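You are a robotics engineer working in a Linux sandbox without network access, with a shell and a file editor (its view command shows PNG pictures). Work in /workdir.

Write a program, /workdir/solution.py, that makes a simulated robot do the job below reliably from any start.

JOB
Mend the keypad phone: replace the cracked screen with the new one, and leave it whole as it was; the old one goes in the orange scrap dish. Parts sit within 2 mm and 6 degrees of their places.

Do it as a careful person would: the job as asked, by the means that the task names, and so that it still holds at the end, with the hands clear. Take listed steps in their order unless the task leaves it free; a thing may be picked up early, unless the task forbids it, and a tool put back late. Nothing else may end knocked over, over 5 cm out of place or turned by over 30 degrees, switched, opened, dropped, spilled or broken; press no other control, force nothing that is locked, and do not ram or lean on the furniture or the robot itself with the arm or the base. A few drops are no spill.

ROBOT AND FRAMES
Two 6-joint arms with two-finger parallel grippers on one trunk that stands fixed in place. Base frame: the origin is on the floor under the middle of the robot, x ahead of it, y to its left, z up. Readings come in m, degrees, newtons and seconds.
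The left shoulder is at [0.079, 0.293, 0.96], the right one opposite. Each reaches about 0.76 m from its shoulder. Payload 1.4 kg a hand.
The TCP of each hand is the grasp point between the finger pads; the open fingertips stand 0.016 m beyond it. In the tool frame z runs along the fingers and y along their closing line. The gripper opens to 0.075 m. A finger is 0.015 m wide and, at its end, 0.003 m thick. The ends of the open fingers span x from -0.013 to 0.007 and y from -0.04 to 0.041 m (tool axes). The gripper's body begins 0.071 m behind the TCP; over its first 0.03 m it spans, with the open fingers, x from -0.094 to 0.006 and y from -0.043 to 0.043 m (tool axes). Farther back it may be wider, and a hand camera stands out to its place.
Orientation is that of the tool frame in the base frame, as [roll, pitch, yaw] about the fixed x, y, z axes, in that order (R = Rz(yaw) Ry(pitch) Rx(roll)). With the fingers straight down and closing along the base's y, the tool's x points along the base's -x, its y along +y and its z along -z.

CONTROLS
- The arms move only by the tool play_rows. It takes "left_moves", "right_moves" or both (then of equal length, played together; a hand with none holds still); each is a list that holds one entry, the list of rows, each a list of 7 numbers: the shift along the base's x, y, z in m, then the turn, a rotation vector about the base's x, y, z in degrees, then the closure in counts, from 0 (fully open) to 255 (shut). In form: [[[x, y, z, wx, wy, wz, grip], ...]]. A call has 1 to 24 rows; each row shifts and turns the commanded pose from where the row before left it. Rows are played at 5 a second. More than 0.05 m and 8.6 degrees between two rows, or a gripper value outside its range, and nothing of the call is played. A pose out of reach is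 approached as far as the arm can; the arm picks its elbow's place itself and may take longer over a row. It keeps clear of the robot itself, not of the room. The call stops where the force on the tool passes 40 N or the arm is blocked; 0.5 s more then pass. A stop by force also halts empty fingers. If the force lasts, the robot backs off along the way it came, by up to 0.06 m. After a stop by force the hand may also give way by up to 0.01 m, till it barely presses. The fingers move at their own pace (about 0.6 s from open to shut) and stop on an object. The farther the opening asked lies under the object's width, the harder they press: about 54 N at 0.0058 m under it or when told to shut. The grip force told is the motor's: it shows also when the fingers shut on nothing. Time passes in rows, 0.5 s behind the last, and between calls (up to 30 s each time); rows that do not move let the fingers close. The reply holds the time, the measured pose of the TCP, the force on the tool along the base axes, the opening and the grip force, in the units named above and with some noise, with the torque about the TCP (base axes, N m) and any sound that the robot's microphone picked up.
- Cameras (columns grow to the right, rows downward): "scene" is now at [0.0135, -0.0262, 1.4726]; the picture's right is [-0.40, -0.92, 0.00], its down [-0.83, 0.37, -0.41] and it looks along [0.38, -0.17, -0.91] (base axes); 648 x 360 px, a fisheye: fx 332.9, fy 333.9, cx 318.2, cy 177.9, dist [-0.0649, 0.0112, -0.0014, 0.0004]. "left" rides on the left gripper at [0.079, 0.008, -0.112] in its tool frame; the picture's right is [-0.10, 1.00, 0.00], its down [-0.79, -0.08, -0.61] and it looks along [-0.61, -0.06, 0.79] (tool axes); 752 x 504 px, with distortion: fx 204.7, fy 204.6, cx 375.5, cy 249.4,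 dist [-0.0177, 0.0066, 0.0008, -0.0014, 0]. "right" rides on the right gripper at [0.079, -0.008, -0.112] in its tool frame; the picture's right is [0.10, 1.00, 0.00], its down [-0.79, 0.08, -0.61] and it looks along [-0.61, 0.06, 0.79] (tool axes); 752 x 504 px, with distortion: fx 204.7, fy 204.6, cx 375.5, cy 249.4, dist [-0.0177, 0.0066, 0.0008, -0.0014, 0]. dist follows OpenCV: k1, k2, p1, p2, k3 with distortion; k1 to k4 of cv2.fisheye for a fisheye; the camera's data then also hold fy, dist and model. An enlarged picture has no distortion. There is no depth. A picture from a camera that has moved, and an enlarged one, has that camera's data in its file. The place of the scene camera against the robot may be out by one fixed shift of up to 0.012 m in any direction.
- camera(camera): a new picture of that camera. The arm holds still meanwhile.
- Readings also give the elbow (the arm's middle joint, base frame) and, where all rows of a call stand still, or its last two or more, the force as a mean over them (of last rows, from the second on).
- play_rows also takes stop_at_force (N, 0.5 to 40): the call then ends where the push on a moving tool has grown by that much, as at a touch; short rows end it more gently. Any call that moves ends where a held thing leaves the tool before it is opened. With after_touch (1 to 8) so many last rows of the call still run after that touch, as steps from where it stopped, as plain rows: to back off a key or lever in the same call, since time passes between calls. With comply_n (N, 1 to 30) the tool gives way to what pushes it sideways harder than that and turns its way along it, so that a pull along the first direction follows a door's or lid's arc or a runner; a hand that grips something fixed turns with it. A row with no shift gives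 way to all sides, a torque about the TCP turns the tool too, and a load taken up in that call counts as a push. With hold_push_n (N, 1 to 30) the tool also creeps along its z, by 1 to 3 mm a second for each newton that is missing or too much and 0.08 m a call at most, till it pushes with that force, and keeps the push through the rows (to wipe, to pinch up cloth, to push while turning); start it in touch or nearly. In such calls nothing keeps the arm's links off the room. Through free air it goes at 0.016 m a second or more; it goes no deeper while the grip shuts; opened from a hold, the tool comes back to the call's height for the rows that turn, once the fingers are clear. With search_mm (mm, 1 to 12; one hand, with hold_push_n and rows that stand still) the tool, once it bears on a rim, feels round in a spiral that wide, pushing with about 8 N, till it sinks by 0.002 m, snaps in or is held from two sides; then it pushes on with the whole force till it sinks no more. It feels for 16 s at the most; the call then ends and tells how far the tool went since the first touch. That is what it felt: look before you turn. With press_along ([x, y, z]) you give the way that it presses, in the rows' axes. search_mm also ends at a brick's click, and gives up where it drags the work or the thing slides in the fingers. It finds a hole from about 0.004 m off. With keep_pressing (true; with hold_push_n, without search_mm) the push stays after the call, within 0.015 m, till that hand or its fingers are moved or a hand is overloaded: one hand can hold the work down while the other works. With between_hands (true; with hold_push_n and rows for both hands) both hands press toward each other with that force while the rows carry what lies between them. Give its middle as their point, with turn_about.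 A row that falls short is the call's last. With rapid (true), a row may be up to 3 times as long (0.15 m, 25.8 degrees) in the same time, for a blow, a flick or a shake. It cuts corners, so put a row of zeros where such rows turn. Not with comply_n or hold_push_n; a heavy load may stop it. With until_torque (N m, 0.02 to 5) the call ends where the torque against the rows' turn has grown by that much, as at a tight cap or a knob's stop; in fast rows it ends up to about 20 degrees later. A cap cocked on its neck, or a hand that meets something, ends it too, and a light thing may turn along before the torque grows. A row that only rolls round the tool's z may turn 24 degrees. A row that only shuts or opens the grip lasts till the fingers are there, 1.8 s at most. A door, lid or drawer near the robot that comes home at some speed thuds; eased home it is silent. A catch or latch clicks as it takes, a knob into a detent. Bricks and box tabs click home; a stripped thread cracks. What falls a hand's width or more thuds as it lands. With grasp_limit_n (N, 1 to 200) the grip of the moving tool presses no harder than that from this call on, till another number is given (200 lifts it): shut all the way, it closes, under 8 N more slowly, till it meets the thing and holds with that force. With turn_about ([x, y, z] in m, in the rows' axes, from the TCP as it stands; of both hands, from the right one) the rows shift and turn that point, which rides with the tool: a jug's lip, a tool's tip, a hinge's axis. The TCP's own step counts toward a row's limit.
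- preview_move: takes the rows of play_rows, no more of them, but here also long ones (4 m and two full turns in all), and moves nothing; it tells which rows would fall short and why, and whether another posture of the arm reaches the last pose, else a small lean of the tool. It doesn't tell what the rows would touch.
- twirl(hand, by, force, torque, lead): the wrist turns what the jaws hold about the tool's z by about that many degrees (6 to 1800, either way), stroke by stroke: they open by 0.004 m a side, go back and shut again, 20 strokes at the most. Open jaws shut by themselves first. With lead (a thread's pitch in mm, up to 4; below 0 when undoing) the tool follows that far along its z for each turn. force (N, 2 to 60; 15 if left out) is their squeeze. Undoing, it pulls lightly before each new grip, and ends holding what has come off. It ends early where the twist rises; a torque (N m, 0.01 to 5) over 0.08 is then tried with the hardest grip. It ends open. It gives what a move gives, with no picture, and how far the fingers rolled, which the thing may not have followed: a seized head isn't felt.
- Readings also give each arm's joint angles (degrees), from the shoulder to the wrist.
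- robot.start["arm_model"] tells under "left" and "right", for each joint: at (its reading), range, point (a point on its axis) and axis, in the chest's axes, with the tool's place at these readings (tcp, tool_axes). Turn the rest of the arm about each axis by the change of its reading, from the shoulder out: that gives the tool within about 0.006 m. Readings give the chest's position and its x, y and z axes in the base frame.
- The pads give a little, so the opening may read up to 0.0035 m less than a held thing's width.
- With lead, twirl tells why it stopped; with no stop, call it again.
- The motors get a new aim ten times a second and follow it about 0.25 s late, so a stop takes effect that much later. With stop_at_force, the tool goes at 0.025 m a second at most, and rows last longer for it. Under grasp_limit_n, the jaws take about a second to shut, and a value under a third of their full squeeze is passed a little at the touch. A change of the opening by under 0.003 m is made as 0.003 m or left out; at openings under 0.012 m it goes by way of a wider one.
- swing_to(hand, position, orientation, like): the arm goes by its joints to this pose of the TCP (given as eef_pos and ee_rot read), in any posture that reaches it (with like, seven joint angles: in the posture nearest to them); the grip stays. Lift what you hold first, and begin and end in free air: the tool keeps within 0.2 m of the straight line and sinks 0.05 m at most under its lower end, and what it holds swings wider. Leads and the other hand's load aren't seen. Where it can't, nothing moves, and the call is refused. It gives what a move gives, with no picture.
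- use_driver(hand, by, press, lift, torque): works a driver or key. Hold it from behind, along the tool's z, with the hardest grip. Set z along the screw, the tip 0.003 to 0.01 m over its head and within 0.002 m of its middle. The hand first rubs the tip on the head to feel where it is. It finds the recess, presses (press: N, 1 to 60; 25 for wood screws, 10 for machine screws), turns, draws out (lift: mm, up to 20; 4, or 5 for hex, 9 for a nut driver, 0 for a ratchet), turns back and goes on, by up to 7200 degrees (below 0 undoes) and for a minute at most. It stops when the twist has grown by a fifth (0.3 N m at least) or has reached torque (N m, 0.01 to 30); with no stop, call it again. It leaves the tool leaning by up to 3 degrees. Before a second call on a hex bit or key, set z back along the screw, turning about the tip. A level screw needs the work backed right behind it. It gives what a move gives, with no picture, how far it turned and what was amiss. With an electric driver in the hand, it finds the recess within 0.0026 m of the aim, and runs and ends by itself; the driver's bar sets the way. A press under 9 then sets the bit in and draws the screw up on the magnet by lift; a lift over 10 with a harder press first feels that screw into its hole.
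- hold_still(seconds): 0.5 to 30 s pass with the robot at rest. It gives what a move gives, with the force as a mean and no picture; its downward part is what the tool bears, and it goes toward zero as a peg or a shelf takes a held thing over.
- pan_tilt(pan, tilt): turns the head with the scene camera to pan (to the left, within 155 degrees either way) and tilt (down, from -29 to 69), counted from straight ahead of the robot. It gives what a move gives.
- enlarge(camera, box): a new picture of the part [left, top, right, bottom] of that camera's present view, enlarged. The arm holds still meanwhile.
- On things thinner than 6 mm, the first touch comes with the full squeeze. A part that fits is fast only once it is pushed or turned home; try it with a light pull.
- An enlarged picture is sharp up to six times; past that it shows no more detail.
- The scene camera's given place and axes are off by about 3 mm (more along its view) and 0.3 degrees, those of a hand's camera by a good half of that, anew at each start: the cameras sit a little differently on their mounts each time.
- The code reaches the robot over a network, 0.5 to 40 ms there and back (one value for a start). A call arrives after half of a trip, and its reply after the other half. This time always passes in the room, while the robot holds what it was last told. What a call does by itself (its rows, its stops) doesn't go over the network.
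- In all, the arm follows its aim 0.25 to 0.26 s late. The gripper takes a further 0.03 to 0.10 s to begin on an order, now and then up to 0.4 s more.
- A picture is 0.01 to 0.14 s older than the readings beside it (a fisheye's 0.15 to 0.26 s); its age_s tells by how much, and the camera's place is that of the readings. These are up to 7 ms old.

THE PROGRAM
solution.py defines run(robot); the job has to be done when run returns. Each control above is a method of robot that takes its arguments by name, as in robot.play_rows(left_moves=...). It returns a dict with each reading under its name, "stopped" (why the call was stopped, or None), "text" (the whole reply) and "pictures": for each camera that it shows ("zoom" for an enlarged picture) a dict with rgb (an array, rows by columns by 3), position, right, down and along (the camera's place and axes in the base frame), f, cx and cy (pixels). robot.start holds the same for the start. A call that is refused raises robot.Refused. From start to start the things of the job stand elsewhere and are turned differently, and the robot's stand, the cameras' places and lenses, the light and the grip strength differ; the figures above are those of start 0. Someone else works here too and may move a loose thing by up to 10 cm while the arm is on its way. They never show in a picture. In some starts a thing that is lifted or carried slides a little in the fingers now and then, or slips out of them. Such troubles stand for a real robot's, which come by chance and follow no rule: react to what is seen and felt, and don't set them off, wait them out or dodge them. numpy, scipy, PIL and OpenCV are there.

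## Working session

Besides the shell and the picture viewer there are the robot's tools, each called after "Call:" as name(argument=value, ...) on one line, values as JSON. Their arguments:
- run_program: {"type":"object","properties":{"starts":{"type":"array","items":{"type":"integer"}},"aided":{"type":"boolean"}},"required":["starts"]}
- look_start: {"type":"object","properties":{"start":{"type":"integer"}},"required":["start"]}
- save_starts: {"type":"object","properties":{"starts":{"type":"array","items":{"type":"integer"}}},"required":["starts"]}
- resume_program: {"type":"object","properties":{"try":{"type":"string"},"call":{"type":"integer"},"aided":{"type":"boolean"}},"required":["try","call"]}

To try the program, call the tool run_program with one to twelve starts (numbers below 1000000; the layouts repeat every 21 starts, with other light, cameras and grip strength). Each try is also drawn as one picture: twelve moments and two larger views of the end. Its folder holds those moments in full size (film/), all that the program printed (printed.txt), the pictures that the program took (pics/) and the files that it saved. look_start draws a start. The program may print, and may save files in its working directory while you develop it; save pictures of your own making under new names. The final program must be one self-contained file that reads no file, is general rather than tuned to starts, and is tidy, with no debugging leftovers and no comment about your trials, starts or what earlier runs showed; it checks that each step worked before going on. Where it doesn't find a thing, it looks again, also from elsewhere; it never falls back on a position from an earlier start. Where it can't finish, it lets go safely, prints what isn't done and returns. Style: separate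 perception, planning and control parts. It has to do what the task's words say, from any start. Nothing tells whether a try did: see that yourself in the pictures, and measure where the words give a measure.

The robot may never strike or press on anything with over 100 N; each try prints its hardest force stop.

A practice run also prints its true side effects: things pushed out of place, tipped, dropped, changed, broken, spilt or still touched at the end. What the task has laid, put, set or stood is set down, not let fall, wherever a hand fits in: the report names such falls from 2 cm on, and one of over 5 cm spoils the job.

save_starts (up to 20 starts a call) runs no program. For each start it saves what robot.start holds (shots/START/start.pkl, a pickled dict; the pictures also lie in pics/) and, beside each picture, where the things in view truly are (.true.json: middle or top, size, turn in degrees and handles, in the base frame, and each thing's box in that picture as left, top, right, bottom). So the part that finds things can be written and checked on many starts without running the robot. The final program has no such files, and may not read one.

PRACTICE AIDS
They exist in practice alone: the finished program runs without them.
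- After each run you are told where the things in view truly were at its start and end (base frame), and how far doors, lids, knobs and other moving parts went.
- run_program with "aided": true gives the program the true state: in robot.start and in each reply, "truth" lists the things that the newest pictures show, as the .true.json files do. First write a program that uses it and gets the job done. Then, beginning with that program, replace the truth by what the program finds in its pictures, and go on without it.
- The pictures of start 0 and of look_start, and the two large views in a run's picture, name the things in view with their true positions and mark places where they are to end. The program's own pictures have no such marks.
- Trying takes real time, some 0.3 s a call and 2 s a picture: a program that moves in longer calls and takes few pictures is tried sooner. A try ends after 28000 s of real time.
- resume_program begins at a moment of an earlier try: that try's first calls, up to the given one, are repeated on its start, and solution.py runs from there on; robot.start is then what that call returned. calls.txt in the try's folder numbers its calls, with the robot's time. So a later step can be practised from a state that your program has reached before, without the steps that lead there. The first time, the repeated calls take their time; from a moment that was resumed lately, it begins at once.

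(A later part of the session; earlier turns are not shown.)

```bash
cd /workdir; cat src/c_perception.py
```

```text
# ======================================================================================
# Perception: fitting shapes to pictures
# ======================================================================================

FIXED = (1e-3,) * 6
LOOSE = (3, 3, 2, 2, 2, 3)


@dataclass(eq=False)
class Thing:
    """A shape at a pose: in the base frame or, while it is held, in the hand's frame."""
    name: str
    shape: Shape
    pose: np.ndarray
    slack: tuple = LOOSE    # how far the pose may be off, along and about its own axes
    held: bool = False
    match: float = 0.0      # the share of its visible edges that the last picture confirmed


class View:
    """An undistorted picture in Lab colours, with the parts that the fingers hide marked."""

    def __init__(self, picture):
        lab = cv2.cvtColor(picture["rgb"].astype(np.float32) / 255, cv2.COLOR_RGB2Lab)
        self.lab = cv2.GaussianBlur(lab, (0, 0), 0.8)
        self.f = picture["f"]
        self.centre = np.array([picture["cx"], picture["cy"]])
        self.clear = np.zeros(lab.shape[:2], np.uint8)
        self.clear[6:-6, 6:-6] = 1

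    def pixels(self, points):
        return self.f * points[..., :2] / np.maximum(points[..., 2:], 1) + self.centre

    def hide(self, points):
        hull = cv2.convexHull(np.round(self.pixels(points)).astype(np.int32))
        cv2.fillConvexPoly(self.clear, hull, 0)

    def shows(self, points):
        size = np.array(self.clear.shape[::-1])
        column, row = np.clip(self.pixels(points), 0, size - 1).astype(int).T
        return (self.clear[row, column] > 0) & (points[:, 2] > 20)

    def from_above(self, image, T, half, cell):
        """The image as it falls on the xy plane of T (camera frame), `half` cells to each side."""
        lens = np.array([[self.f, 0, self.centre[0]], [0, self.f, self.centre[1]], [0, 0, 1]])
        corner = apply(T, (-half * cell, -half * cell, 0))
        mapping = lens @ np.column_stack([T[:3, 0] * cell, T[:3, 1] * cell, corner])
        return cv2.warpPerspective(image, mapping, (2 * half + 1,) * 2,
                                   flags=cv2.INTER_LINEAR | cv2.WARP_INVERSE_MAP)


def camera_pose(picture):
    axes = np.column_stack([picture["right"], picture["down"], picture["along"]])
    return pose(Rotation.from_matrix(axes).as_matrix(), 1000 * np.array(picture["position"]))


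def hidden_by(shape, T, points, margin):
    """Which of the points (camera frame) lie behind the solids of a shape at T."""
    local = apply(inverse(T), points)[:, None]
    rays = unit(inverse(T)[:3, 3] - local)
    rays[np.abs(rays) < 1e-9] = 1e-9
    low = (shape.solids[:, :, 0] - margin - local) / rays
    high = (shape.solids[:, :, 1] + margin - local) / rays
    enter, leave = np.minimum(low, high).max(axis=2), np.maximum(low, high).min(axis=2)
    return (leave > np.maximum(enter, 1.2 if margin > 0 else 0)).any(axis=1)


def edge_points(shape, T, counts):
    """Evenly spread points of the edges that the shape does not hide itself, and their edges."""
    edge = np.repeat(np.arange(len(counts)), counts)
    share = np.concatenate([(np.arange(n) + 0.5) / n for n in counts])
    points = shape.start[edge] + share[:, None] * (shape.end - shape.start)[edge]
    facing = np.sign(((points - inverse(T)[:3, 3]) * shape.inward[edge]).sum(axis=1))
    keep = ~hidden_by(shape, T, apply(T, points), -0.35) & (facing * shape.facing[edge] >= 0)
    return points[keep], edge[keep]


def rise(change, hint):
    """How strongly a change of colour runs the way of the hint; without a hint any way counts."""
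    along = np.maximum((change * hint).sum(axis=-1), 0)
    return np.where(hint.any(axis=-1), along, np.linalg.norm(change, axis=-1))


class Trace:
    """The steps of colour that a picture has across the visible edges of one shape."""

    def __init__(self, view, shape, T, others, reach):
        self.view, self.reach = view, reach
        spans = view.pixels(apply(T, shape.end)) - view.pixels(apply(T, shape.start))
        counts = np.clip(np.linalg.norm(spans, axis=1) / 9, 1, 60).astype(int)
        points, edge = edge_points(shape, T, counts)
        keep = view.shows(apply(T, points))
        for other, where in others:
            keep &= ~hidden_by(other, where, apply(T, points), 0.4)
        self.points, edge = points[keep], edge[keep]
        self.crosswise = np.abs(shape.inward[edge, 0]) > 0.5
        if not keep.any():
            return
        self.base = view.pixels(apply(T, self.points))
        along = unit(spans[edge])
        across = along[:, ::-1] * (-1, 1)
        inside = view.pixels(apply(T, self.points + 0.1 * shape.inward[edge])) - self.base
        self.across = across * np.sign((inside * across).sum(axis=1, keepdims=True))

        steps = np.arange(-reach - 2, reach + 2.01, 0.5)
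        line = self.base[:, None] + steps[None, :, None] * self.across[:, None]
        profile = np.mean([cv2.remap(view.lab, (line + k * along[:, None]).astype(np.float32), None,
                                     cv2.INTER_LINEAR, borderMode=cv2.BORDER_REPLICATE)
                           for k in (-3, -1.5, 0, 1.5, 3)], axis=0)
        strength = rise(profile[:, 2:] - profile[:, :-2], shape.hint[edge][:, None])
        before, here, after = strength[:, :-2], strength[:, 1:-1], strength[:, 2:]
        peak = (here >= before) & (here > after) & (here > 1.0)
        vertex = steps[2:-2] + 0.25 * (before - after) / np.minimum(before - 2 * here + after, -1e-6)
        self.places, self.strength = np.where(peak, vertex, 0), np.where(peak, here, 0)

    def compare(self, T):
        """With the shape at T: each point's miss in pixels, its weight, and its pixels per mm."""
        points = apply(T, self.points)
        place = ((self.view.pixels(points) - self.base) * self.across).sum(axis=1)
        misses = self.places - place[:, None]
        merit = self.strength * np.exp(-0.5 * (misses / (self.reach / 1.5)) ** 2)
        best = np.arange(len(points)), merit.argmax(axis=1)
        weight = np.minimum(self.strength[best] / 4, 1) / (1 + (misses[best] / (self.reach / 5)) ** 2)
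        depthwise = -(self.across * points[:, :2]).sum(axis=1) / points[:, 2]
        slope = np.column_stack([self.across, depthwise]) * self.view.f / points[:, 2:]
        return misses[best], weight, slope

    def match(self, T):
        """The share of the points that lie on an edge; lengthwise and crosswise edges count alike."""
        miss, weight, _ = self.compare(T)
        hit = (weight > 0) / (1 + (miss / 1.35) ** 4)
        shares = [(hit[group].sum() + 0.5) / (group.sum() + 2) for group in (self.crosswise, ~self.crosswise)]
        return float(np.sqrt(np.prod(shares)))


def adjust(view, shape, guess, slack, others, reaches=(14, 9, 6, 4, 3)):
    """The pose near a guess at which a shape fits the picture best, and its match (camera frame)."""
    T, stiffness = guess, 1 / np.square(slack)
    for reach in reaches:
        trace = Trace(view, shape, T, others, reach)
        if not len(trace.points):
            return T, 0.0
        for _ in range(4):
            miss, weight, slope = trace.compare(T)
            slope = slope @ T[:3, :3]
            rows = np.hstack([slope, np.radians(np.cross(trace.points, slope))])
            weighted = rows.T * weight / (0.5 * reach) ** 2
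            pull = weighted @ miss - stiffness * offset_from(guess, T)
            T = T @ twist(np.linalg.solve(weighted @ rows + np.diag(stiffness), pull))
    return T, trace.match(T)


def adjust_thoroughly(view, shape, guess, slack, others):
    """Adjust from several poses: edges that lie close together are easily taken for each other."""
    def best_of(trials):
        fits = [best] + [adjust(view, shape, T, slack, others, (6, 4, 3)) for T in trials]
        return max(fits, key=lambda fit: fit[1] - 0.03 * np.linalg.norm(offset_from(guess, fit[0]) / slack))

    best = adjust(view, shape, guess, slack, others)
    ray = unit(best[0][:3, 3])
    best = best_of([guess] + [flat(*size * ray) @ best[0] for size in (-1.5, 1.5)])
    if best[1] < 0.87:
        across = 1.3 * unit(np.cross(ray, best[0][:3, 1]))
        best = best_of([flat(*shift * across) @ best[0] @ twist((0, 0, 0, 0, pitch * 100 / shape.radius, 0))
                        for shift, pitch in itertools.product(range(-2, 3), repeat=2) if abs(shift * pitch) < 3])
    return best


def candidates(view, camera, shape, guess, span, cell, turns=(0,), lifts=(0,), count=1):
    """The likeliest poses of a shape that is slid, turned and lifted about a guess."""
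    reach, border = int(span / cell), int(shape.radius / cell) + 2
    size = 2 * reach + 1
    per_cell = view.f * cell / np.linalg.norm(guess[:3, 3] - camera[:3, 3])
    image = cv2.GaussianBlur(view.lab, (0, 0), 0.6 * per_cell)
    counts = np.ceil(np.linalg.norm(shape.end - shape.start, axis=1) / 9).astype(int)
    found = []
    for lift, turn in itertools.product(lifts, turns):
        trial = guess @ flat(z=lift, yaw=turn)
        T = inverse(camera) @ trial
        points, edges = edge_points(shape, T, counts)
        total = np.zeros((size, size), np.float32)
        for height in np.unique(points[:, 2]):
            plane = (T @ flat(z=height), reach + border, cell)
            top = view.from_above(image, *plane)
            unseen = cv2.erode(view.from_above(view.clear, *plane), None) == 0
            slopes = [cv2.Sobel(top, -1, *order, scale=1 / 8) for order in ((1, 0), (0, 1))]
            for edge in np.unique(edges[points[:, 2] == height]):
                change = cv2.addWeighted(slopes[0], shape.inward[edge, 0], slopes[1], shape.inward[edge, 1], 0)
                hint = shape.hint[edge].astype(np.float32)
                score = np.maximum(change @ hint, 0) if hint.any() else np.linalg.norm(change, axis=2)
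                score /= score + 2
                score[unseen] = 0.3
                for x, y in np.round(points[edges == edge, :2] / cell).astype(int) + border:
                    total += score[y:y + size, x:x + size]
        for _ in range(count):
            _, best, _, (x, y) = cv2.minMaxLoc(total)
            found.append((best / max(len(points), 1), trial @ flat((x - reach) * cell, (y - reach) * cell)))
            cv2.circle(total, (x, y), int(10 / cell), 0, -1)
    distinct = []
    for _, T in sorted(found, key=lambda item: -item[0]):
        if len(distinct) < count and not any(within(offset_from(other, T), (8, 8, 60, 90, 90, 15)) for other in distinct):
            distinct.append(T)
    return distinct
```

```bash
cd /workdir; cat src/d_bench.py
```

```text
# ======================================================================================
# Perception: what lies where on the bench
# ======================================================================================

SEEN = 0.6          # the share of a thing's edges that a picture has to confirm
REST_HEIGHTS = (0, 4, 8, 14, 31)    # table, mat or dish, the vise's plate, the mat's blocks, the phone
DULL = [3, 6]
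TILTS = ((0, 0), (-20, 0), (20, 0), (0, -14), (0, 14))
MAP_HALF, MAP_CELL = 130, 2.0


def box_around(points, lens, smallest):
    """The part of a camera's picture that covers points given in its frame."""
    slope = np.hypot(points[:, 0], points[:, 1]) / np.maximum(points[:, 2], 1)
    spread = np.arctan(slope) if lens["model"] == "fisheye" else slope
    pixels = lens["f"] * unit(points[:, :2]) * np.c_[spread] + (lens["cx"], lens["cy"])
    size = np.array(lens["rgb"].shape[1::-1])
    low, high = np.clip([pixels.min(axis=0), pixels.max(axis=0)], 0, size - 1)
    half = np.minimum(np.maximum((high - low) / 2, smallest / 2), size / 2 - 1)
    middle = np.clip((low + high) / 2, half, size - 1 - half)
    return [int(value) for value in np.r_[middle - half, middle + half]]


def square(T, span):
    return apply(T, list(itertools.product((-span, span), (-span, span), (0,))))


class Shot:
    """One picture, with the pose of what carried the camera and the camera's mount on it."""

    def __init__(self, view, carrier, mount=np.eye(4)):
        self.view, self.carrier, self.mount = view, carrier, mount

    @property
    def camera(self):
        return self.carrier @ self.mount

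    def camera_for(self, thing):
        """The camera's pose in the frame in which the thing's pose is given."""
        return self.mount if thing.held else self.camera

    def seen(self, thing):
        return inverse(self.camera_for(thing)) @ thing.pose

    def bold(self, dullness, known):
        """A copy of the shot in which only strong edges show, and the known things are left out."""
        view = copy.copy(self.view)
        view.lab, view.clear = view.lab / dullness, view.clear.copy()
        for thing in known:
            view.hide(apply(self.seen(thing), thing.shape.corners))
        return Shot(view, self.carrier, self.mount)

    def fit(self, thing, others=(), method=adjust):
        """A copy of the thing at the pose that fits the picture; the others may hide parts of it."""
        hiding = [(other.shape, self.seen(other)) for other in others]
        T, match = method(self.view, thing.shape, self.seen(thing), thing.slack, hiding)
        return replace(thing, pose=self.camera_for(thing) @ T, match=match)

    def refine(self, thing, others=()):
        return self.fit(thing, others, adjust_thoroughly)

    def find(self, thing, span, cell, turns, lifts, count=3, others=()):
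        """Fitted copies of a thing at its pose and at the likeliest poses around, the best first."""
        trials = candidates(self.view, self.camera_for(thing), thing.shape, thing.pose, span, cell, turns, lifts, count)
        fits = [self.fit(replace(thing, pose=T), others) for T in [thing.pose] + trials]
        return sorted(fits, key=lambda fit: -fit.match)


class Cameras:
    def __init__(self, robot):
        self.robot, self.lenses = robot, dict(robot.start["pictures"])

    def turn_head(self, pan, tilt):
        self.robot.pan_tilt(pan=pan, tilt=tilt)
        self.lenses["scene"] = self.robot.camera(camera="scene")["pictures"]["scene"]

    def from_head(self, points):
        lens = self.lenses["scene"]
        box = box_around(apply(inverse(camera_pose(lens)), points), lens, 100)
        picture = self.robot.enlarge(camera="scene", box=box)["pictures"]["zoom"]
        return Shot(View(picture), camera_pose(picture))

    def from_hand(self, arm, points, hide_hand=True):
        box = box_around(apply(inverse(arm.hand @ arm.mount), points), self.lenses[arm.side], 120)
        view = View(self.robot.enlarge(camera=arm.side, box=box)["pictures"]["zoom"])
        for hull in hand_hulls(arm.opening) if hide_hand else ():
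            view.hide(apply(inverse(arm.mount), hull))
        return Shot(view, arm.hand, arm.mount)


def is_cracked(shot, screen):
    """Cracks show as fine bright lines in the otherwise smooth glass."""
    plane = (shot.seen(screen) @ flat(z=4), 50, 0.25)
    glass = shot.view.from_above(shot.view.lab[..., 0].copy(), *plane)
    lines = (glass - cv2.medianBlur(cv2.GaussianBlur(glass, (0, 0), 2), 5)) > 4
    return lines[shot.view.from_above(shot.view.clear, *plane) > 0].mean() > 0.02


def open_table(shot, vise, half, cell):
    """A map, about the vise, of the bare table top: smooth ground that borders on the vise."""
    plane = (inverse(shot.camera) @ vise, half, cell)
    top = cv2.GaussianBlur(shot.view.from_above(shot.view.lab, *plane), (0, 0), 1.0)
    slope = np.linalg.norm([cv2.Sobel(top, -1, *order, scale=1 / 8) for order in ((1, 0), (0, 1))], axis=(0, 3))
    smooth = (slope < 1.8) & (shot.view.from_above(shot.view.clear, *plane) > 0)
    labels = cv2.connectedComponents(smooth.astype(np.uint8), connectivity=4)[1]
    y, x = np.abs(np.mgrid[-half:half + 1, -half:half + 1]) * cell
    beyond_vise = np.maximum(x - VISE.solids[0, 0, 1], y - VISE.solids[0, 1, 1])
    around = labels[(beyond_vise > 8) & (beyond_vise < 25) & smooth]
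    table = (labels == np.bincount(around).argmax()).astype(np.uint8)
    return cv2.morphologyEx(table, cv2.MORPH_CLOSE, np.ones((5, 5), np.uint8))


class Missed(Exception):
    """A step did not have its effect."""


class Lost(Missed):
    """A thing is not where it was expected."""

    def __init__(self, name):
        super().__init__(f"the {name} is not where it was expected")
        self.name = name


class Bench:
    """What is known about the things; every look brings it up to date."""

    WORK_AREA = flat(480, 50, 750)
    HEAD_POSES = ((10, 58), (-20, 55), (35, 55), (0, 40))

    def __init__(self, robot):
        self.cameras = Cameras(robot)
        self.vise, self.table, self.things = None, None, {}
        self.seated = ["cracked screen", "frame", "cover"]

    def phone(self, under=None):
        """The vise with the phone's uppermost layer, as far as that shows under a given part."""
        shape = VISE
        if under is None or not PARTS[under].snaps:
            if "frame" not in self.seated:
                shape = shape.joined(BOARD, (0, 0, 0))
            for name in self.seated[-1:]:
                shape = shape.joined(PARTS[name].shape, PARTS[name].seat[:3, 3])
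        return Thing("phone", shape, self.vise, (8, 8, 8, 4, 4, 4))

    def survey(self):
        """Find the phone, the mat and the dish with the head's camera."""
        wanted = [("mat", MAT), ("dish", DISH)]
        for head in self.HEAD_POSES:
            self.cameras.turn_head(*head)
            shot = self.cameras.from_head(square(self.WORK_AREA if self.vise is None else self.vise, 300))
            if self.vise is None and not self.find_phone(shot):
                continue
            wanted = [(name, shape) for name, shape in wanted if not self.find_on_table(shot, name, shape)]
            if not wanted:
                self.things["new screen"] = Thing("new screen", SCREEN, self.things["mat"].pose @ SCREEN_REST)
                return
        raise Missed(f"the {'phone' if self.vise is None else wanted[0][0]} is not in sight")

    def find_phone(self, shot):
        guess = Thing("phone", VISE.joined(COVER, PARTS["cover"].seat[:3, 3]), self.WORK_AREA, (9, 9, 30, .3, .3, 9))
        for turns, lifts in ((range(-6, 7, 6), (-25, 0, 25)), (range(-42, 43, 6), range(-100, 101, 25))):
            phone = shot.find(guess, 280, 2, turns, lifts)[0]
            if phone.match > SEEN:
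                phone = self.cameras.from_head(square(phone.pose, 90)).find(phone, 10, 1, (0,), (-10, 0, 10), 1)[0]
                self.vise = levelled(phone.pose)
                self.table = open_table(shot, self.vise, MAP_HALF, MAP_CELL)
                for name in self.seated:
                    self.things[name] = Thing(name, PARTS[name].shape, self.vise @ PARTS[name].seat)
                return True
        return False

    def find_on_table(self, shot, name, shape):
        guess = Thing(name, shape, self.vise, (9, 9, 2, 1, 1, 9))
        fits = shot.find(guess, 290, 1.5, range(-90, 90, int(300 / shape.radius)), (0,), 6)
        best = max((shot.refine(fit) for fit in fits[:4]), key=lambda fit: fit.match)
        if best.match > SEEN:
            self.things[name] = replace(best, slack=LOOSE)
        return best.match > SEEN

    def scan(self, shot, name, span):
        """Search a wide picture for a part, which may lie askew or, if it is a screen, on its face."""
        def merit(fit):
            return fit.match - 0.15 * (fit.shape is SCREEN_BACK) - 0.002 * slant_of(fit.pose)

        last, shape = self.things[name].pose, PARTS[name].shape
        known = [other for other in self.things.values()
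                 if other.name in PARTS and other.name not in (name, *self.seated) and not other.held]
        bold = shot.bold(DULL[shape is SCREEN], known)
        start, half_turn = flat(*last[:2, 3], self.vise[2, 3], yaw_of(last)), 90 if shape is SCREEN else 180
        turns = range(-half_turn, half_turn, 9 if shape is SCREEN else 5)
        fits = [bold.fit(Thing(name, side, T @ twist((0, 0, 0, *tilt, 0)), (6, 6, 4, 10, 8, 6)))
                for side in ((SCREEN, SCREEN_BACK) if shape is SCREEN else (shape,))
                for T in [last] + candidates(bold.view, bold.camera, side, start, span, 1.5, turns, REST_HEIGHTS, 12)
                for tilt in TILTS]
        best = max((bold.refine(fit) for fit in sorted(fits, key=merit)[-6:]), key=merit)
        log("scan", name, best.match, merit(best))
        return replace(best, slack=LOOSE, match=merit(best))

    def calibrate(self, arm):
        """Measure, against a plain background, where the hand's camera sits over the fingertips."""
        mounts = []
        for opening in (60, 46, 32):
            arm.jaws(opening)
            fingers = Thing("fingers", finger_shape(arm.opening), np.eye(4), (2, 2, 2, .2, .2, .2), held=True)
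            corners = itertools.product((-3, 25), (-45, 45), (-5, 45))
            fit = self.cameras.from_hand(arm, apply(arm.hand, list(corners)), hide_hand=False).fit(fingers)
            if fit.match > 0.5:
                mounts.append(offset_from(arm.mount, inverse(fit.pose) @ arm.mount))
        if not mounts:
            raise Lost("fingers")
        arm.mount = arm.mount @ twist(np.median(mounts, axis=0))

    def follow(self, shot, name):
        """Bring the pose of a held part up to date."""
        part, others = self.things[name], [self.phone(name)]
        fit = shot.refine(part, others)
        if fit.match < max(min(part.match - 0.1, 0.75), SEEN):
            fit = shot.refine(shot.find(fit, 20, 0.7, (0,), (-3, 0), 2, others)[0], others)
        if fit.match < 0.4:
            raise Lost(name)
        self.things[name] = fit
        return [fit]

    def sight_grip(self, arm, name):
        """A part as it is seen to lie between the jaws that have just closed on it."""
        thing = self.things[name]
        x, _, z, _, pitch, _ = offset_from(arm.hand, thing.pose)
        shot = self.cameras.from_hand(arm, apply(thing.pose, thing.shape.corners * 1.3))
        gripped = replace(thing, pose=twist((x, 0, z, 0, pitch, 0)), held=True)
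        return shot.refine(gripped, [Thing("board", BOARD, self.vise)])

    def sight_load(self, arm, name):
        points = apply(arm.hand @ self.things[name].pose, self.things[name].shape.corners * 1.3)
        self.follow(self.cameras.from_hand(arm, points), name)

    def sight_phone(self, arm, held=None, span=0, close_up=None):
        """Look at the phone, which tells where the hand truly is, and at what the hand holds."""
        points = square(self.vise, 75 + span) if span > 20 else self.view_of_seat(close_up)
        if held:
            points = np.r_[points, apply(arm.hand @ self.things[held].pose, self.things[held].shape.corners * 1.3)]
        shot = self.cameras.from_hand(arm, points)
        self.place_hand(arm, shot, self.phone(held), span, self.follow(shot, held) if held else [])
        return shot

    def view_of_seat(self, name):
        """The points that a picture has to cover to show how a part lies in the phone."""
        if name and PARTS[name].shape is SCREEN:
            return square(self.vise @ PARTS[name].seat, 36)
        return apply(self.vise, VISE.corners)

    def place_hand(self, arm, shot, phone, span, others):
        """The vise is fixed, so where a picture shows it tells where the hand truly is."""
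        fit = None if span else shot.refine(phone, others)
        if span or fit.match < SEEN:
            span = max(span, 12)
            turns, lifts = np.linspace(-0.2, 0.2, 3) * span, np.linspace(-0.4, 0.4, 5) * span
            fit = shot.refine(shot.find(phone, span, 1.0 + span / 60, turns, lifts, 3, others)[0], others)
        if fit.match < 0.45:
            raise Lost("phone")
        arm.correct(self.vise @ inverse(fit.pose) @ arm.hand)
        shot.carrier = arm.hand

    def take_as_seated(self, arm, name):
        """Check that a part lies flat in its seat and, if so, count it to the phone."""
        seat = self.vise @ PARTS[name].seat
        part = replace(self.things[name], pose=seat)
        shot, phone = self.cameras.from_hand(arm, self.view_of_seat(name)), self.phone(name)
        self.place_hand(arm, shot, phone, 0, [part])
        part = shot.refine(part, [phone])
        if part.match < 0.8:
            part = shot.refine(shot.find(part, 8, 1, (0,), (0, 3), 2, [phone])[0], [phone])
        self.things[name] = part
        log("seated", name, part.match, offset_from(seat, part.pose))
        if part.match > 0.5 and within(offset_from(seat, part.pose), (1.5, 1.2, 1.5, 2.5, 2, 1.5)):
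            self.seated.append(name)
        return name in self.seated

    def in_dish(self, name):
        return within(offset_from(self.things["dish"].pose @ DISH_FLOOR, self.things[name].pose)[:3], (24, 20, 7))

    def sight(self, arm, name, held=None, span=14):
        """Look closely at a thing near its known place."""
        thing = self.things[name]
        if name in self.seated:
            shot = self.sight_phone(arm, held, span, None if span else name)
            seated = replace(thing, pose=self.vise @ PARTS[name].seat, slack=(.5, .5, .1, .1, .1, .5))
            fit = shot.fit(seated, [Thing("board", BOARD, self.vise)])
        else:
            points = square(thing.pose, thing.shape.radius + span)
            shot = self.cameras.from_hand(arm, np.r_[points, square(arm.hand, 30)])
            others = self.follow(shot, held) if held else []
            fit = None if span else shot.refine(thing, others)
            if span or fit.match < SEEN:
                span = max(span, 8)
                fit = shot.find(thing, span, 1, (-5, 0, 5), np.linspace(-0.8, 0.8, 7) * span, 3, others)[0]
                fit = shot.refine(fit, others)
            if fit.match < 0.5 or name == "new screen" and is_cracked(shot, fit):
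                raise Lost(name)
        self.things[name] = replace(fit, slack=LOOSE)
        return shot
```

```bash
cd /workdir; cat src/e_planning.py src/f_control.py
```

```text
# ======================================================================================
# Planning: grips, heights and places
# ======================================================================================

STEEPEST = 30       # the most that the fingers may lean toward the robot
CLEARANCE = 16      # over the phone's top, for all that is carried
HAND_CAMERA = (-74, 0, 128)
EASY_REACH = 525    # on the table, from the shoulder
STAND_FRONT = 215   # a hand's camera that comes nearer than this may meet the robot's stand


def leaning(lean):
    return twist((0, 0, 0, 0, -lean, 0))


def elbow_at(chain, hand):
    """How far an arm's elbow is bent at a pose; 0 if that is out of reach or at a joint's limit."""
    if apply(hand, HAND_CAMERA)[0] < STAND_FRONT:
        return 0
    angles, miss = chain.solve(hand, chain.zero)
    return angles[2] if miss < 0.5 and np.all((angles > chain.low + 5) & (angles < chain.high - 5)) else 0


def least_bend(chain, places, lean):
    return min(elbow_at(chain, raised(place, height) @ leaning(lean)) for place in places for height in (0, 25))


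def best_lean(chain, places):
    """The smallest lean that keeps the elbow well bent at all places: a stretched arm trembles."""
    bends = {}
    for lean in range(4, STEEPEST + 1, 2):
        bends[lean] = least_bend(chain, places, lean)
        if bends[lean] > 72:
            break
    return max(bends, key=bends.get)


def reaches(chain, places, bend=42):
    """Whether an arm reaches all the places with the lean that the farthest of them needs."""
    return least_bend(chain, places, max(best_lean(chain, [place]) for place in places)) > bend


def drawn_in(chain, hand):
    """A pose of the hand, brought as much nearer to the shoulder as the arm needs to reach it."""
    inward = unit((chain.points[0] - hand[:3, 3]) * (1, 1, 0))
    poses = (flat(*step * inward) @ hand for step in range(0, 100, 10))
    return next((T for T in poses if elbow_at(chain, T) > 25), hand)


def grip_on(part, lean):
    """The hand's pose in the frame of a part."""
    return flat(part.heel, 0, np.mean(part.bite)) @ leaning(lean)


def with_lean(chain, place):
    """The hand's pose at a place, leaning as far as the arm needs it to."""
    return place @ leaning(best_lean(chain, [place]))


def carrying_height(bench):
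    return bench.vise[2, 3] + bench.phone().shape.corners[:, 2].max() + CLEARANCE


def free_places(bench, name, chain):
    """Places on the bare table with room for a part and the fingers, the handiest first."""
    free = bench.table.copy()
    for thing in bench.things.values():
        if thing.name != name and not thing.held:
            cells = apply(inverse(bench.vise) @ thing.pose, thing.shape.corners)[:, :2] / MAP_CELL + MAP_HALF
            cv2.fillConvexPoly(free, cv2.convexHull(np.round(cells).astype(np.int32)), 0)
    room = cv2.distanceTransform(np.pad(free[1:-1, 1:-1], 1), cv2.DIST_L2, 3) * MAP_CELL
    length, width = PARTS[name].shape.solids[0, :2, 1]
    points = [(x, y, 0) for x in np.linspace(-length, length, 9) for y in (-width, 0, width)]
    points += [(x, y, 0) for x in (-5, 15) for y in (-width - 10, width + 10)]
    places = []
    for x, y, yaw in itertools.product(range(-180, 61, 6), range(-180, 181, 6), (0, -45, -90)):
        place = flat(x, y, 0, yaw)
        column, row = np.clip(apply(place, points)[:, :2] / MAP_CELL + MAP_HALF, 0, 2 * MAP_HALF).astype(int).T
        margin = room[row, column].min()
        if margin > 3:
            place = bench.vise @ place
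            stretch = max(np.linalg.norm(place[:2, 3] - chain.points[0, :2]) - EASY_REACH, 0)
            places.append((min(margin, 16) - 0.06 * np.hypot(x, y) - 0.01 * abs(yaw) - 0.15 * stretch, place))
    return [place for _, place in sorted(places, key=lambda item: -item[0])]


def spot_in_dish(chain, dish):
    """The handiest pose for a screen in the dish's frame, or None if the arm reaches none."""
    spots = [DISH_FLOOR @ flat(yaw=side + turn) for side in (0, 90, 180, 270) for turn in (-15, 0, 15)]
    spots = [spot for spot in spots if abs(yaw_of(dish @ spot)) < 75 and reaches(chain, [dish @ spot])]
    return max(spots, key=lambda spot: least_bend(chain, [dish @ spot], STEEPEST), default=None)


# ======================================================================================
# Control: one soft arm
# ======================================================================================

# The hand's frame: x ahead, z up along the fingers, the origin midway between the fingertips' heels.
HAND_IN_TOOL = pose(np.diag([-1.0, 1, -1]), (5.5, 0, 15.5))
WIDEST = 75.0


def tool_pose(reply, side):
    rotation = Rotation.from_euler("xyz", reply[f"{side}_ee_rot"], degrees=True).as_matrix()
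    return pose(rotation, 1000 * np.array(reply[f"{side}_eef_pos"]))


class Chain:
    """The kinematics of an arm."""

    def __init__(self, start, side):
        model = start["arm_model"][side]
        chest = pose(np.array(start["chest axes"]).T, 1000 * np.array(start["chest position"]))
        self.used = np.linalg.norm(model["axis"], axis=1) > 0.5
        self.zero = np.array(model["at"])[self.used]
        self.low, self.high = np.array(model["range"])[self.used].T
        self.points = apply(chest, 1000 * np.array(model["point"])[self.used])
        self.axes = unit(np.array(model["axis"])[self.used] @ chest[:3, :3].T)
        tool = chest @ pose(np.array(model["tool_axes"]).T, 1000 * np.array(model["tcp"]))
        self.home = pose(Rotation.from_matrix(tool[:3, :3]).as_matrix(), tool[:3, 3]) @ HAND_IN_TOOL
        self.shift = np.zeros(3)

    def forward(self, angles, tip=np.eye(4)):
        """The pose of a frame that rides with the hand, and its motion per degree of each joint."""
        T, points, axes = np.eye(4), [], []
        for axis, point, angle in zip(self.axes, self.points, angles - self.zero):
            points.append(apply(T, point))
            axes.append(T[:3, :3] @ axis)
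            rotation = rotation_by(axis * angle)
            T = T @ pose(rotation, point - rotation @ point)
        T = T @ self.home @ tip
        jacobian = np.hstack([np.radians(np.cross(axes, T[:3, 3] - points)), axes]).T
        return pose(T[:3, :3], T[:3, 3] + self.shift), jacobian

    def solve(self, goal, angles):
        """The joint angles that bring the hand nearest to a pose, and by how much they miss it."""
        weights = np.array([1, 1, 1, 3, 3, 3])
        for _ in range(50):
            T, jacobian = self.forward(angles)
            miss, jacobian = difference(goal, T) * weights, jacobian * weights[:, None]
            if np.linalg.norm(miss) < 0.005:
                break
            step = np.linalg.solve(jacobian.T @ jacobian + 0.02 * np.eye(6), jacobian.T @ miss)
            angles = np.clip(angles + np.clip(step, -15, 15), self.low, self.high)
        return angles, np.linalg.norm(miss)


class Friction:
    """Learns by how much each joint's aim must lead it: a steady part and one with the motion."""

    def __init__(self):
        self.lead = np.column_stack([np.zeros(6), (0.27, 0.33, 0.15, 0.15, 0.25, 0.12)])
        self.doubt = np.tile(np.diag([0.3, 0.08]) ** 2, (6, 1, 1))

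    def ahead(self, way):
        return self.lead[:, 0] + self.lead[:, 1] * way

    def forget(self):
        self.doubt[:, 0, 0] += 0.5

    def learn(self, way, lead, travel):
        scatter = np.array([0.08, 0.16, 0.4, 0.3, 0.1, 0.1]) * (1 + min(travel, 10) / 10)
        self.doubt[:, 0, 0] += (0.1 * scatter) ** 2 + 0.002 * travel
        for joint in np.flatnonzero(way):
            row = np.array([1, way[joint]])
            spread = self.doubt[joint] @ row
            gain = spread / (row @ spread + scatter[joint] ** 2)
            self.lead[joint] += gain * np.clip(lead[joint] - row @ self.lead[joint], -1, 1)
            self.doubt[joint] -= np.outer(gain, spread)
        self.lead = np.clip(self.lead, (-0.7, 0.05), (0.7, 0.6))


class Interrupted(Exception):
    """The robot ended a move early."""


class Arm:
    """Moves a hand by its joints, making up for their offsets, play, friction and softness."""

    PLAY = np.array([0.13, 0, 0, 0, 0.05, 0.03])
    SCATTER = np.array([0.05, 0.07, 0.13, 0.12, 0.07, 0.06])
    STIFFNESS = np.radians([80e3, 80e3, 80e3, 30e3, 20e3, 20e3]) * np.radians(1)
    DOUBT = np.array([2, 2, 2, 2, 2, 2, 6, 6, 6]) ** 2     # of the joints' offsets and the base's shift
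    HELD_UP = 22    # friction and weight alone do not keep the hand this far from its goal

    def __init__(self, robot, side):
        self.robot, self.side = robot, side
        self.chain, self.friction = Chain(robot.start, side), Friction()
        hand = tool_pose(robot.start, side) @ HAND_IN_TOOL
        self.mount = inverse(hand) @ camera_pose(robot.start["pictures"][side])
        self.offset, self.play = np.zeros(6), np.zeros(6)
        self.motors = self.chain.zero
        self.read(robot.start)
        self.aim, self.unsent = self.motors, np.zeros(6)
        self.grip, self.heard = 255 * max(0.0, 1 - self.opening / WIDEST), ""

    @property
    def angles(self):
        return self.motors - self.play + self.offset

    @property
    def hand(self):
        return self.chain.forward(self.angles)[0]

    def read(self, reply):
        angles = np.array(reply[f"{self.side}_joint angles"])[self.chain.used]
        motors, _ = self.chain.solve(flat(*self.chain.shift) @ tool_pose(reply, self.side) @ HAND_IN_TOOL, angles)
        self.play = np.clip(self.play + motors - self.motors, -self.PLAY, self.PLAY)
        self.motors, self.opening = motors, 1000 * reply[f"{self.side}_opening"]

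    def correct(self, hand):
        """Take the pose at which a picture shows the hand as the true one."""
        for _ in range(4):
            T, jacobian = self.chain.forward(self.angles)
            effect = np.hstack([jacobian, np.eye(6, 3)])
            spread = effect * self.DOUBT
            change = spread.T @ np.linalg.solve(spread @ effect.T, difference(hand, T))
            self.offset, self.chain.shift = self.offset + change[:6], self.chain.shift + change[6:]

    def error(self, goal, tip):
        return offset_from(goal, self.hand @ tip)

    def rows_to(self, aims):
        """Rows that lead through the aims. The robot takes them in steps of 0.1 mm and 0.01 degrees."""
        tools = [self.chain.forward(aim, inverse(HAND_IN_TOOL))[0] for aim in [self.aim, *aims]]
        rows = []
        for before, after in zip(tools, tools[1:]):
            motion = difference(after, before)
            count = 1 + int(max(np.linalg.norm(motion[:3]) / 45, np.linalg.norm(motion[3:]) / 8))
            for _ in range(count):
                due = self.unsent + motion / count
                step = np.r_[due[:3].round(1), due[3:].round(2)]
                self.unsent = due - step
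                rows.append([*(step[:3] / 1000).tolist(), *step[3:].tolist(), float(self.grip)])
        return rows

    def play_aims(self, aims, **options):
        """Command the joint angles one after the other, as a rule in one row each."""
        rows = self.rows_to(aims)
        for first in range(0, len(rows), 24):
            reply = self.robot.play_rows(**{f"{self.side}_moves": [rows[first:first + 24]]}, **options)
            self.read(reply)
            self.heard += str(reply.get("heard", ""))
            if reply["stopped"] or "out of reach" in reply["text"]:
                self.aim = self.slack_aim()
                self.friction.forget()
                raise Interrupted(reply["stopped"] or "out of reach")
        self.aim = aims[-1]

    def glide(self, knots, way, speed):
        """Pass through a row of joint angles and come to a soft stop, each joint from its given way."""
        def aim(share):
            angles = [np.interp(share, np.linspace(0, 1, len(knots)), joint) for joint in np.transpose(knots)]
            return angles - self.offset + self.friction.ahead(way) - 0.2 * way * (1 - share)

        goal = self.chain.forward(knots[-1])[0]
        length, turn = np.linalg.norm(difference(goal, self.hand).reshape(2, 3), axis=1)
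        times = np.linspace(0, 1, max(7, int(9 * max(length / speed, turn / 30)) + 2))[1:]
        self.play_aims([aim(1 - (1 - t) ** 3 * (1 + 3 * t)) for t in times])
        miss = np.linalg.norm(difference(goal, self.hand)[:3])
        log("  end", self.side, length, miss)
        if miss > self.HELD_UP:
            raise Interrupted("something holds the hand up")
        if miss < 4 + 0.15 * length:    # or else it may have touched something
            self.friction.learn(way, self.aim - self.motors + self.play, np.abs(knots[-1] - knots[0]).max())

    def move(self, goal, speed=100):
        """Take the hand to a pose in a straight line."""
        knots, origin = [self.angles], self.hand
        motion = difference(goal, origin)
        for share in np.linspace(0, 1, int(np.linalg.norm(motion) / 20) + 2)[1:]:
            angles, miss = self.chain.solve(moved(origin, motion * share), knots[-1])
            if miss > 2:
                raise Interrupted("out of reach")
            knots.append(angles)
        self.glide(knots, np.sign(np.round(knots[-1] - knots[-2], 1)), speed)

    def correction(self, goal, tip, tolerance):
        """A small change of only those joints that gain more than their scatter costs."""
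        T, jacobian = self.chain.forward(self.angles, tip)
        weights = np.kron(np.eye(2), goal[:3, :3].T) / np.reshape(tolerance, (6, 1))
        miss, jacobian = weights @ difference(goal, T), weights @ jacobian
        options = []
        for chosen in map(np.array, itertools.product((0, 1), repeat=6)):
            used = jacobian * chosen
            change = np.linalg.solve(used.T @ used + 0.02 * np.eye(6), used.T @ miss)
            cost = np.sum((miss - used @ change) ** 2) + 0.5 * np.sum((used * self.SCATTER) ** 2)
            options.append((cost if chosen.any() else np.inf, change))
        return min(options, key=lambda option: option[0])[1]

    def creep(self, goal, tip, tolerance):
        """Go so slowly that the arm's own tremor lets a part find its way into its place."""
        change = self.correction(goal, tip, tolerance)
        start = self.angles - self.offset + self.friction.ahead(np.clip(change / 0.2, -1, 1))
        self.play_aims([start + share * change for share in np.linspace(0, 1, 24)])

    def settle(self, goal, tip, tolerance, tries=4):
        """Nudge, by the motors' readings, until a frame of the hand is at its goal."""
        for _ in range(tries):
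            change = self.correction(goal, tip, tolerance)
            self.glide([self.angles, self.angles + change], np.sign(change), 30)
            if within(self.error(goal, tip), tolerance):
                break

    def bearing(self, goal, tip, down, sideways=(0, 0)):
        """The aim with which a frame of the hand, held up at its goal, pushes with a force."""
        force = np.r_[sideways, -down]
        angles = self.chain.solve(goal @ inverse(tip), self.angles)[0]
        lever = unit(force) @ self.chain.forward(angles, tip)[1][:3]
        give = np.linalg.norm(force) * lever / self.STIFFNESS
        return angles - self.offset + self.friction.ahead(np.tanh(lever)) + give

    def shift_aim(self, aim, speed=25):
        motion = difference(self.chain.forward(aim)[0], self.chain.forward(self.aim)[0])
        rows = 2 + int(5 * np.linalg.norm(motion) / speed)
        self.play_aims(np.linspace(self.aim, aim, rows + 1)[1:])

    def slack_aim(self):
        """The aim at which the joints rest where they are, without any pull."""
        return self.motors - self.play + self.friction.ahead(0)

    def relax(self):
        self.shift_aim(self.slack_aim(), 60)

    def jaws(self, opening, force=200):
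        self.grip = 255 * float(np.clip(1 - opening / WIDEST, 0, 1))
        self.play_aims([self.aim], grasp_limit_n=force)
```

```bash
cd /workdir; cat src/g_skills.py src/h_job.py
```

```text
# ======================================================================================
# Control: what a hand can do
# ======================================================================================


class Hand:
    """Picks, carries, sets down and inserts parts with one arm, guided by its camera."""

    RESTS = {"left": flat(260, 360, 1015) @ leaning(8), "right": flat(260, -300, 1015) @ leaning(8)}

    def __init__(self, robot, side, bench):
        self.arm, self.bench, self.held = Arm(robot, side), bench, None
        self.at_work = self.calibrated = False

    @property
    def load(self):
        """The pose of the held part in the hand's frame."""
        return self.bench.things[self.held].pose

    def can_bring(self, name, place, bend=42):
        """Whether the arm can take a part to a place with the grip that it has, or with a new one."""
        if self.held:
            return least_bend(self.arm.chain, [place @ inverse(self.load)], 0) > 30
        return reaches(self.arm.chain, [self.bench.things[name].pose, place], bend)

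    # ---- getting about

    def rise(self, height):
        if self.arm.hand[2, 3] < height - 3:
            self.arm.move(drawn_in(self.arm.chain, raised(self.arm.hand, height - self.arm.hand[2, 3])), 60)

    def retract(self):
        if self.at_work:
            self.rise(carrying_height(self.bench) + 25)
        self.arm.move(self.RESTS[self.arm.side], 200)
        self.at_work = False

    def come_in(self, place):
        """Come in high over a place and learn from the phone where the hand truly is."""
        chain = self.arm.chain
        self.arm.move(drawn_in(chain, with_lean(chain, flat(*place[:2, 3], self.bench.vise[2, 3] + 100))), 200)
        self.bench.sight_phone(self.arm, span=40)
        self.at_work = True

    def travel(self, goal):
        """Take the hand to a pose, by a way that clears the things on the bench."""
        arm, height = self.arm, carrying_height(self.bench)
        if self.held:
            lowest = apply(goal @ self.load, PARTS[self.held].shape.corners)[:, 2].min()
            height += max(goal[2, 3] - lowest, 0)
        else:
            height += 10
        if not within(difference(goal, arm.hand), (12, 12, np.inf, 10, 10, 10)):
            self.rise(height)
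            if goal[2, 3] < height - 3:
                arm.move(raised(goal, height - goal[2, 3]))
        arm.move(goal)

    def align(self, goal, tip, tolerance):
        if not within(self.arm.error(goal, tip), tolerance):
            self.arm.settle(goal, tip, tolerance)

    def calibrate(self):
        self.travel(with_lean(self.arm.chain, self.bench.things["mat"].pose @ flat(-80, 10, 45)))
        self.bench.sight(self.arm, "mat")
        self.bench.calibrate(self.arm)
        self.calibrated = True

    # ---- taking a part

    def approach(self, name, onward):
        """Hover over a part. Returns a grip on it that also suits the place where it is to go."""
        arm, bench = self.arm, self.bench
        for _ in range(3):
            grip = grip_on(PARTS[name], best_lean(arm.chain, [bench.things[name].pose, onward]))
            self.travel(raised(bench.things[name].pose @ grip, 28))
            bench.sight(arm, name)
            if within(arm.error(raised(bench.things[name].pose, 28), inverse(grip)), 12):
                break
        return grip

    def pick(self, name, onward):
        arm, bench, part = self.arm, self.bench, PARTS[name]
        in_pocket = part.shape is SCREEN and name in bench.seated
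        by_touch = in_pocket or not self.calibrated
        gape = part.width + (3 if in_pocket else 9)
        over = flat(z=part.shape.solids[0, 2, 1] - np.mean(part.bite) + 3)
        arm.jaws(gape)
        grip = self.approach(name, onward)
        tip = inverse(grip)
        for _ in range(5):
            arm.move(bench.things[name].pose @ over @ grip, 40)
            bench.sight(arm, name, span=0)
            goal = bench.things[name].pose
            if by_touch:
                self.align(goal @ over, tip, (1.5, 0.6, 1.5, 0.7, 2, 1.5))
                arm.creep(goal, tip, (1, 0.3, 0.6, 0.7, 2, 1.5))
                arm.shift_aim(arm.bearing(goal, tip, 1.5))
            else:
                self.align(goal, tip, (1.5, 1.2, 0.5, 0.7, 2, 1.5))
                arm.relax()
            arm.jaws(0, part.squeeze)
            if self.feels(name):
                gripped = bench.sight_grip(arm, name)
                bite = inverse(gripped.pose)[2, 3]
                log("grip", name, arm.opening, bite, offset_from(goal, arm.hand)[2], gripped.match)
                if part.bite[0] < bite < part.bite[1] or not self.calibrated:
                    return self.lift(gripped)
            arm.jaws(gape)
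        raise Missed(f"the jaws got no good grip on the {name}")

    def feels(self, name):
        return -2.5 < self.arm.opening - PARTS[name].width < 0.7

    def lift(self, gripped):
        """Pull ever harder until the gripped part comes up."""
        arm, bench, name, start = self.arm, self.bench, gripped.name, self.arm.hand
        self.held, bench.things[name] = name, gripped
        if name in bench.seated:
            bench.seated.remove(name)
        for force in (0.1, 2, 4, 7, 11, 16):
            arm.shift_aim(arm.bearing(raised(start, 14), np.eye(4), -force))
            if arm.hand[2, 3] > start[2, 3] + 8:
                return bench.sight_load(arm, name)
        raise Missed(f"the {name} does not come up")

    # ---- putting it down

    def release(self):
        """Open the jaws, and note the part as lying where the hand last had it."""
        things, name = self.bench.things, self.held
        things[name] = replace(things[name], pose=self.arm.hand @ self.load, held=False)
        self.held = None
        self.arm.jaws(PARTS[name].width + 7)

    def let_go(self):
        arm, name = self.arm, self.held
        arm.relax()
        self.release()
        arm.move(raised(arm.hand, 22), 40)
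        self.bench.sight(arm, name, span=8)

    def hold_over(self, place, height):
        self.travel(raised(place, height) @ inverse(self.load))

    def set_down(self, place):
        """Lower the held part until something bears it, and let go."""
        arm, name = self.arm, self.held
        self.hold_over(place, 12)
        self.bench.sight_load(arm, name)
        self.align(raised(place, 8), self.load, (2, 2, 4, 1.5, 1.5, 2))
        arm.creep(place, self.load, (1, 1, 1, 1, 1, 1))
        for depth in (0, 5, 10):
            arm.shift_aim(arm.bearing(raised(place, -depth), self.load, 2.5))
            error = arm.error(place, self.load)
            log("touch", name, error)
            if error[2] > 9:
                raise Missed(f"something is in the way of the {name}")
            if error[2] > -depth - 2.5:
                return self.let_go()
        raise Missed(f"nothing bears the {name}")

    def abandon(self):
        """Lower the held part onto whatever is under it, and let go."""
        place = self.arm.hand @ self.load
        while place[2, 3] > self.bench.vise[2, 3] - 10 and self.arm.error(place, self.load)[2] < 4:
            place = raised(place, -4)
            self.arm.shift_aim(self.arm.bearing(place, self.load, 1))
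        self.let_go()

    def put_on(self, holder, spot, height, back=0):
        """Set the held part down on a spot of the mat or the dish, after a fresh look at that."""
        things = self.bench.things
        self.hold_over(flat(x=-back) @ things[holder].pose @ spot, height)
        self.bench.sight(self.arm, holder, self.held)
        self.set_down(things[holder].pose @ spot)

    # ---- putting it into the phone

    def seen_error(self, goal, point):
        """How far a picture shows a point of the held part to be from its goal on the phone."""
        self.bench.sight_phone(self.arm, self.held, close_up=self.held)
        error = self.arm.error(goal, self.load @ point)
        log("  seen", error, offset_from(self.load, np.eye(4))[[0, 2, 4]], self.bench.things[self.held].match)
        return error

    def line_up(self, place, point, tolerance):
        """Look and correct until a point of the held part hangs just over a place in the phone."""
        goal = raised(place, PARTS[self.held].entry + 3)
        self.arm.move(goal @ inverse(self.load @ point), 30)
        for _ in range(4):
            if within(self.seen_error(goal, point), tolerance):
                return
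            self.arm.settle(goal, self.load @ point, tolerance)

    def lay_in(self, seat):
        """Dip a corner of the screen into the pocket, slide it up to both walls and bring its near edge down."""
        arm, corner = self.arm, seat @ SCREEN_CORNER
        on_corner, on_edge = corner @ twist((0, 0, 0, 3, -4.5, 0.3)), corner @ twist((0, 0, 0, 0, -4.5, 0.3))
        dipped = flat(1.6, 1.4) @ on_corner
        self.line_up(dipped, SCREEN_CORNER, (1, 0.8, 2, 1, 1.5, 0.4))
        tip = self.load @ SCREEN_CORNER
        arm.creep(raised(dipped, -1), tip, (0.3, 0.3, 0.6, 0.8, 0.8, 0.4))
        arm.shift_aim(arm.bearing(dipped, tip, 0.7), 10)
        arm.shift_aim(arm.bearing(on_corner, tip, 0.8, (-2, -1.2)), 10)
        for push in (2, 3, 4):
            arm.shift_aim(arm.bearing(on_edge, tip, 0.8, (-push, -1)), 10)
            log("slide", push)
            x, y, z, *_ = self.seen_error(corner, SCREEN_CORNER)
            if -1.3 < min(x, y) and max(x, y) < 0.1 and z < 0.9:
                return True
            if min(x, y) < -4:
                break
        return False

    def snap_on(self, seat):
        """Lower the frame or the cover with next to no force and, once it has slipped on, press it home."""
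        arm = self.arm
        self.line_up(seat, np.eye(4), (0.5, 0.4, 2, 0.7, 0.7, 0.35))
        for depth in (0.7, 1.5):
            arm.creep(raised(seat, -depth), self.load, (0.3, 0.3, 0.6, 0.8, 0.8, 0.4))
            log("sink")
            if within(self.seen_error(seat, np.eye(4)), (0.7, 0.7, 2.0, 2, 2, 1.2)):
                return self.press_home(seat)
        return False

    def press_home(self, seat):
        arm = self.arm
        arm.heard = ""
        for force in (0.7, 4, 10, 14, 17, 20, 23, 26):
            arm.shift_aim(arm.bearing(seat, self.load, force, PARTS[self.held].draw), 15)
            log("press", force, arm.error(seat, self.load), arm.heard)
            if "snap" in arm.heard:
                return True
        return False

    def insert(self):
        """Put the held part into the phone; tells whether it went in."""
        arm, bench, name = self.arm, self.bench, self.held
        seat = bench.vise @ PARTS[name].seat
        self.hold_over(seat, carrying_height(bench) - seat[2, 3])
        bench.sight_phone(arm, name, span=12)
        for _ in range(3):
            if self.snap_on(seat) if PARTS[name].snaps else self.lay_in(seat):
                self.let_go()
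                return bench.take_as_seated(arm, name)
            arm.relax()
            arm.move(raised(arm.hand, 4), 20)
        return False


# ======================================================================================
# The job
# ======================================================================================

class Job:
    def __init__(self, robot):
        self.bench = Bench(robot)
        self.left, self.right = Hand(robot, "left", self.bench), Hand(robot, "right", self.bench)
        self.hand = self.left
        self.steps = [
            ("find the things", self.survey),
            ("check the hand's camera", self.calibrate),
            ("take off the cover", lambda: self.park(self.left, "cover")),
            ("take off the frame", self.rest_frame),
            ("put the cracked screen in the dish", self.scrap_screen),
            ("put in the new screen", lambda: self.put_back("new screen")),
            ("press the frame back on", lambda: self.put_back("frame")),
            ("press the cover back on", lambda: self.put_back("cover")),
        ]

    def survey(self):
        self.left.retract()
        self.right.retract()
        self.bench.survey()

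    def calibrate(self):
        self.use(self.left, self.bench.vise).calibrate()

    def use(self, hand, place):
        """Bring a hand to the bench, with the other one out of its way."""
        if hand is not self.hand:
            self.hand.retract()
        self.hand = hand
        if not hand.at_work:
            hand.come_in(place)
        return hand

    def grasp(self, hand, name, place):
        """Have a part in a hand, with a grip that suits the place where it is to go."""
        if self.use(hand, self.bench.things[name].pose).held is None:
            hand.pick(name, place)
        return hand

    def park(self, hand, name, suits=lambda place: True):
        """Lay a part on the bare table."""
        for place in free_places(self.bench, name, hand.arm.chain)[:600]:
            if hand.can_bring(name, place) and suits(place):
                return self.grasp(hand, name, place).set_down(place)
        raise Missed(f"there is no room for the {name}")

    def take(self, hand, name, place):
        """Grasp a part; where the hand cannot get at it, the other one passes it on by way of the table."""
        other = self.right if hand is self.left else self.left
        if name in self.bench.seated:
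            passed_on = hand is self.right
        else:
            at_hand = hand.held or hand.can_bring(name, place, bend=35)
            passed_on = other.held or not at_hand and other.can_bring(name, self.bench.things[name].pose)
        if passed_on:
            self.park(other, name, lambda spot: reaches(hand.arm.chain, [spot, place]))
        return self.grasp(hand, name, place)

    def rest_frame(self):
        place = self.bench.things["mat"].pose @ FRAME_REST
        if self.left.can_bring("frame", place):
            self.grasp(self.left, "frame", place).put_on("mat", FRAME_REST, 28, 70)
        else:
            self.park(self.left, "frame")

    def scrap_screen(self):
        name, dish = "cracked screen", self.bench.things["dish"].pose
        for hand in (self.right, self.left) if self.right.held else (self.left, self.right):
            spot = spot_in_dish(hand.arm.chain, dish)
            if spot is not None:
                self.take(hand, name, dish @ spot).put_on("dish", spot, 35)
                break
        if not self.bench.in_dish(name):
            raise Missed("the cracked screen does not lie in the dish")

    def put_back(self, name):
        """Put a part into the phone. If it does not go in, it is laid aside for a new grip."""
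        if not self.take(self.left, name, self.bench.vise @ PARTS[name].seat).insert():
            if self.left.held:
                self.park(self.left, name)
            raise Missed(f"the {name} did not go into its place")

    def views_of(self, thing):
        """Wide pictures of a thing's surroundings, from ever new places."""
        bench, hand = self.bench, self.hand
        area = flat(*thing.pose[:2, 3], bench.vise[2, 3])
        if hand.at_work:
            if not hand.held:
                hand.rise(bench.vise[2, 3] + 100)
            yield bench.cameras.from_hand(hand.arm, square(area, 130)), 130
        if not hand.held:
            hand.retract()
        for head in bench.HEAD_POSES[:2]:
            bench.cameras.turn_head(*head)
            yield bench.cameras.from_head(square(area, 160)), 150
        yield bench.cameras.from_head(square(bench.vise, 300)), 290

    def look_for(self, name):
        if not any(self.bench.scan(shot, self.bench.things[name], span)
                   for shot, span in self.views_of(self.bench.things[name])):
            raise Lost(name)

    def recover(self, trouble):
        """Get clear after a mishap and find out how things lie now."""
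        hand, bench = self.hand, self.bench
        missing = {trouble.name} & set(bench.things) if isinstance(trouble, Lost) else set()
        hand.arm.relax()
        if hand.held and not hand.feels(hand.held):
            missing.add(hand.held)
            hand.release()
        if hand.at_work:
            hand.rise(carrying_height(bench))
        for name in missing - {hand.held}:
            self.look_for(name)

    def attempt(self, step):
        """Do a step, starting it anew after each mishap; tells whether it got done."""
        trouble = None
        for _ in range(6):
            try:
                if trouble:
                    self.recover(trouble)
                step()
                return True
            except (Interrupted, Missed) as error:
                trouble = error
                print(f"Trouble: {error}.")
        return False

    def finish(self):
        """Put down what the hand still holds, and take the hand away."""
        hand = self.hand
        self.attempt(lambda: hand.held and self.park(hand, hand.held))
        self.attempt(lambda: hand.held and hand.abandon())
        self.attempt(hand.retract)

    def run(self):
        todo = list(self.steps)
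        while todo and self.attempt(todo[0][1]):
            todo.pop(0)
        self.finish()
        print("Not done: " + "; ".join(text for text, _ in todo) + "." if todo else "The phone is mended.")


def run(robot):
    Job(robot).run()
```

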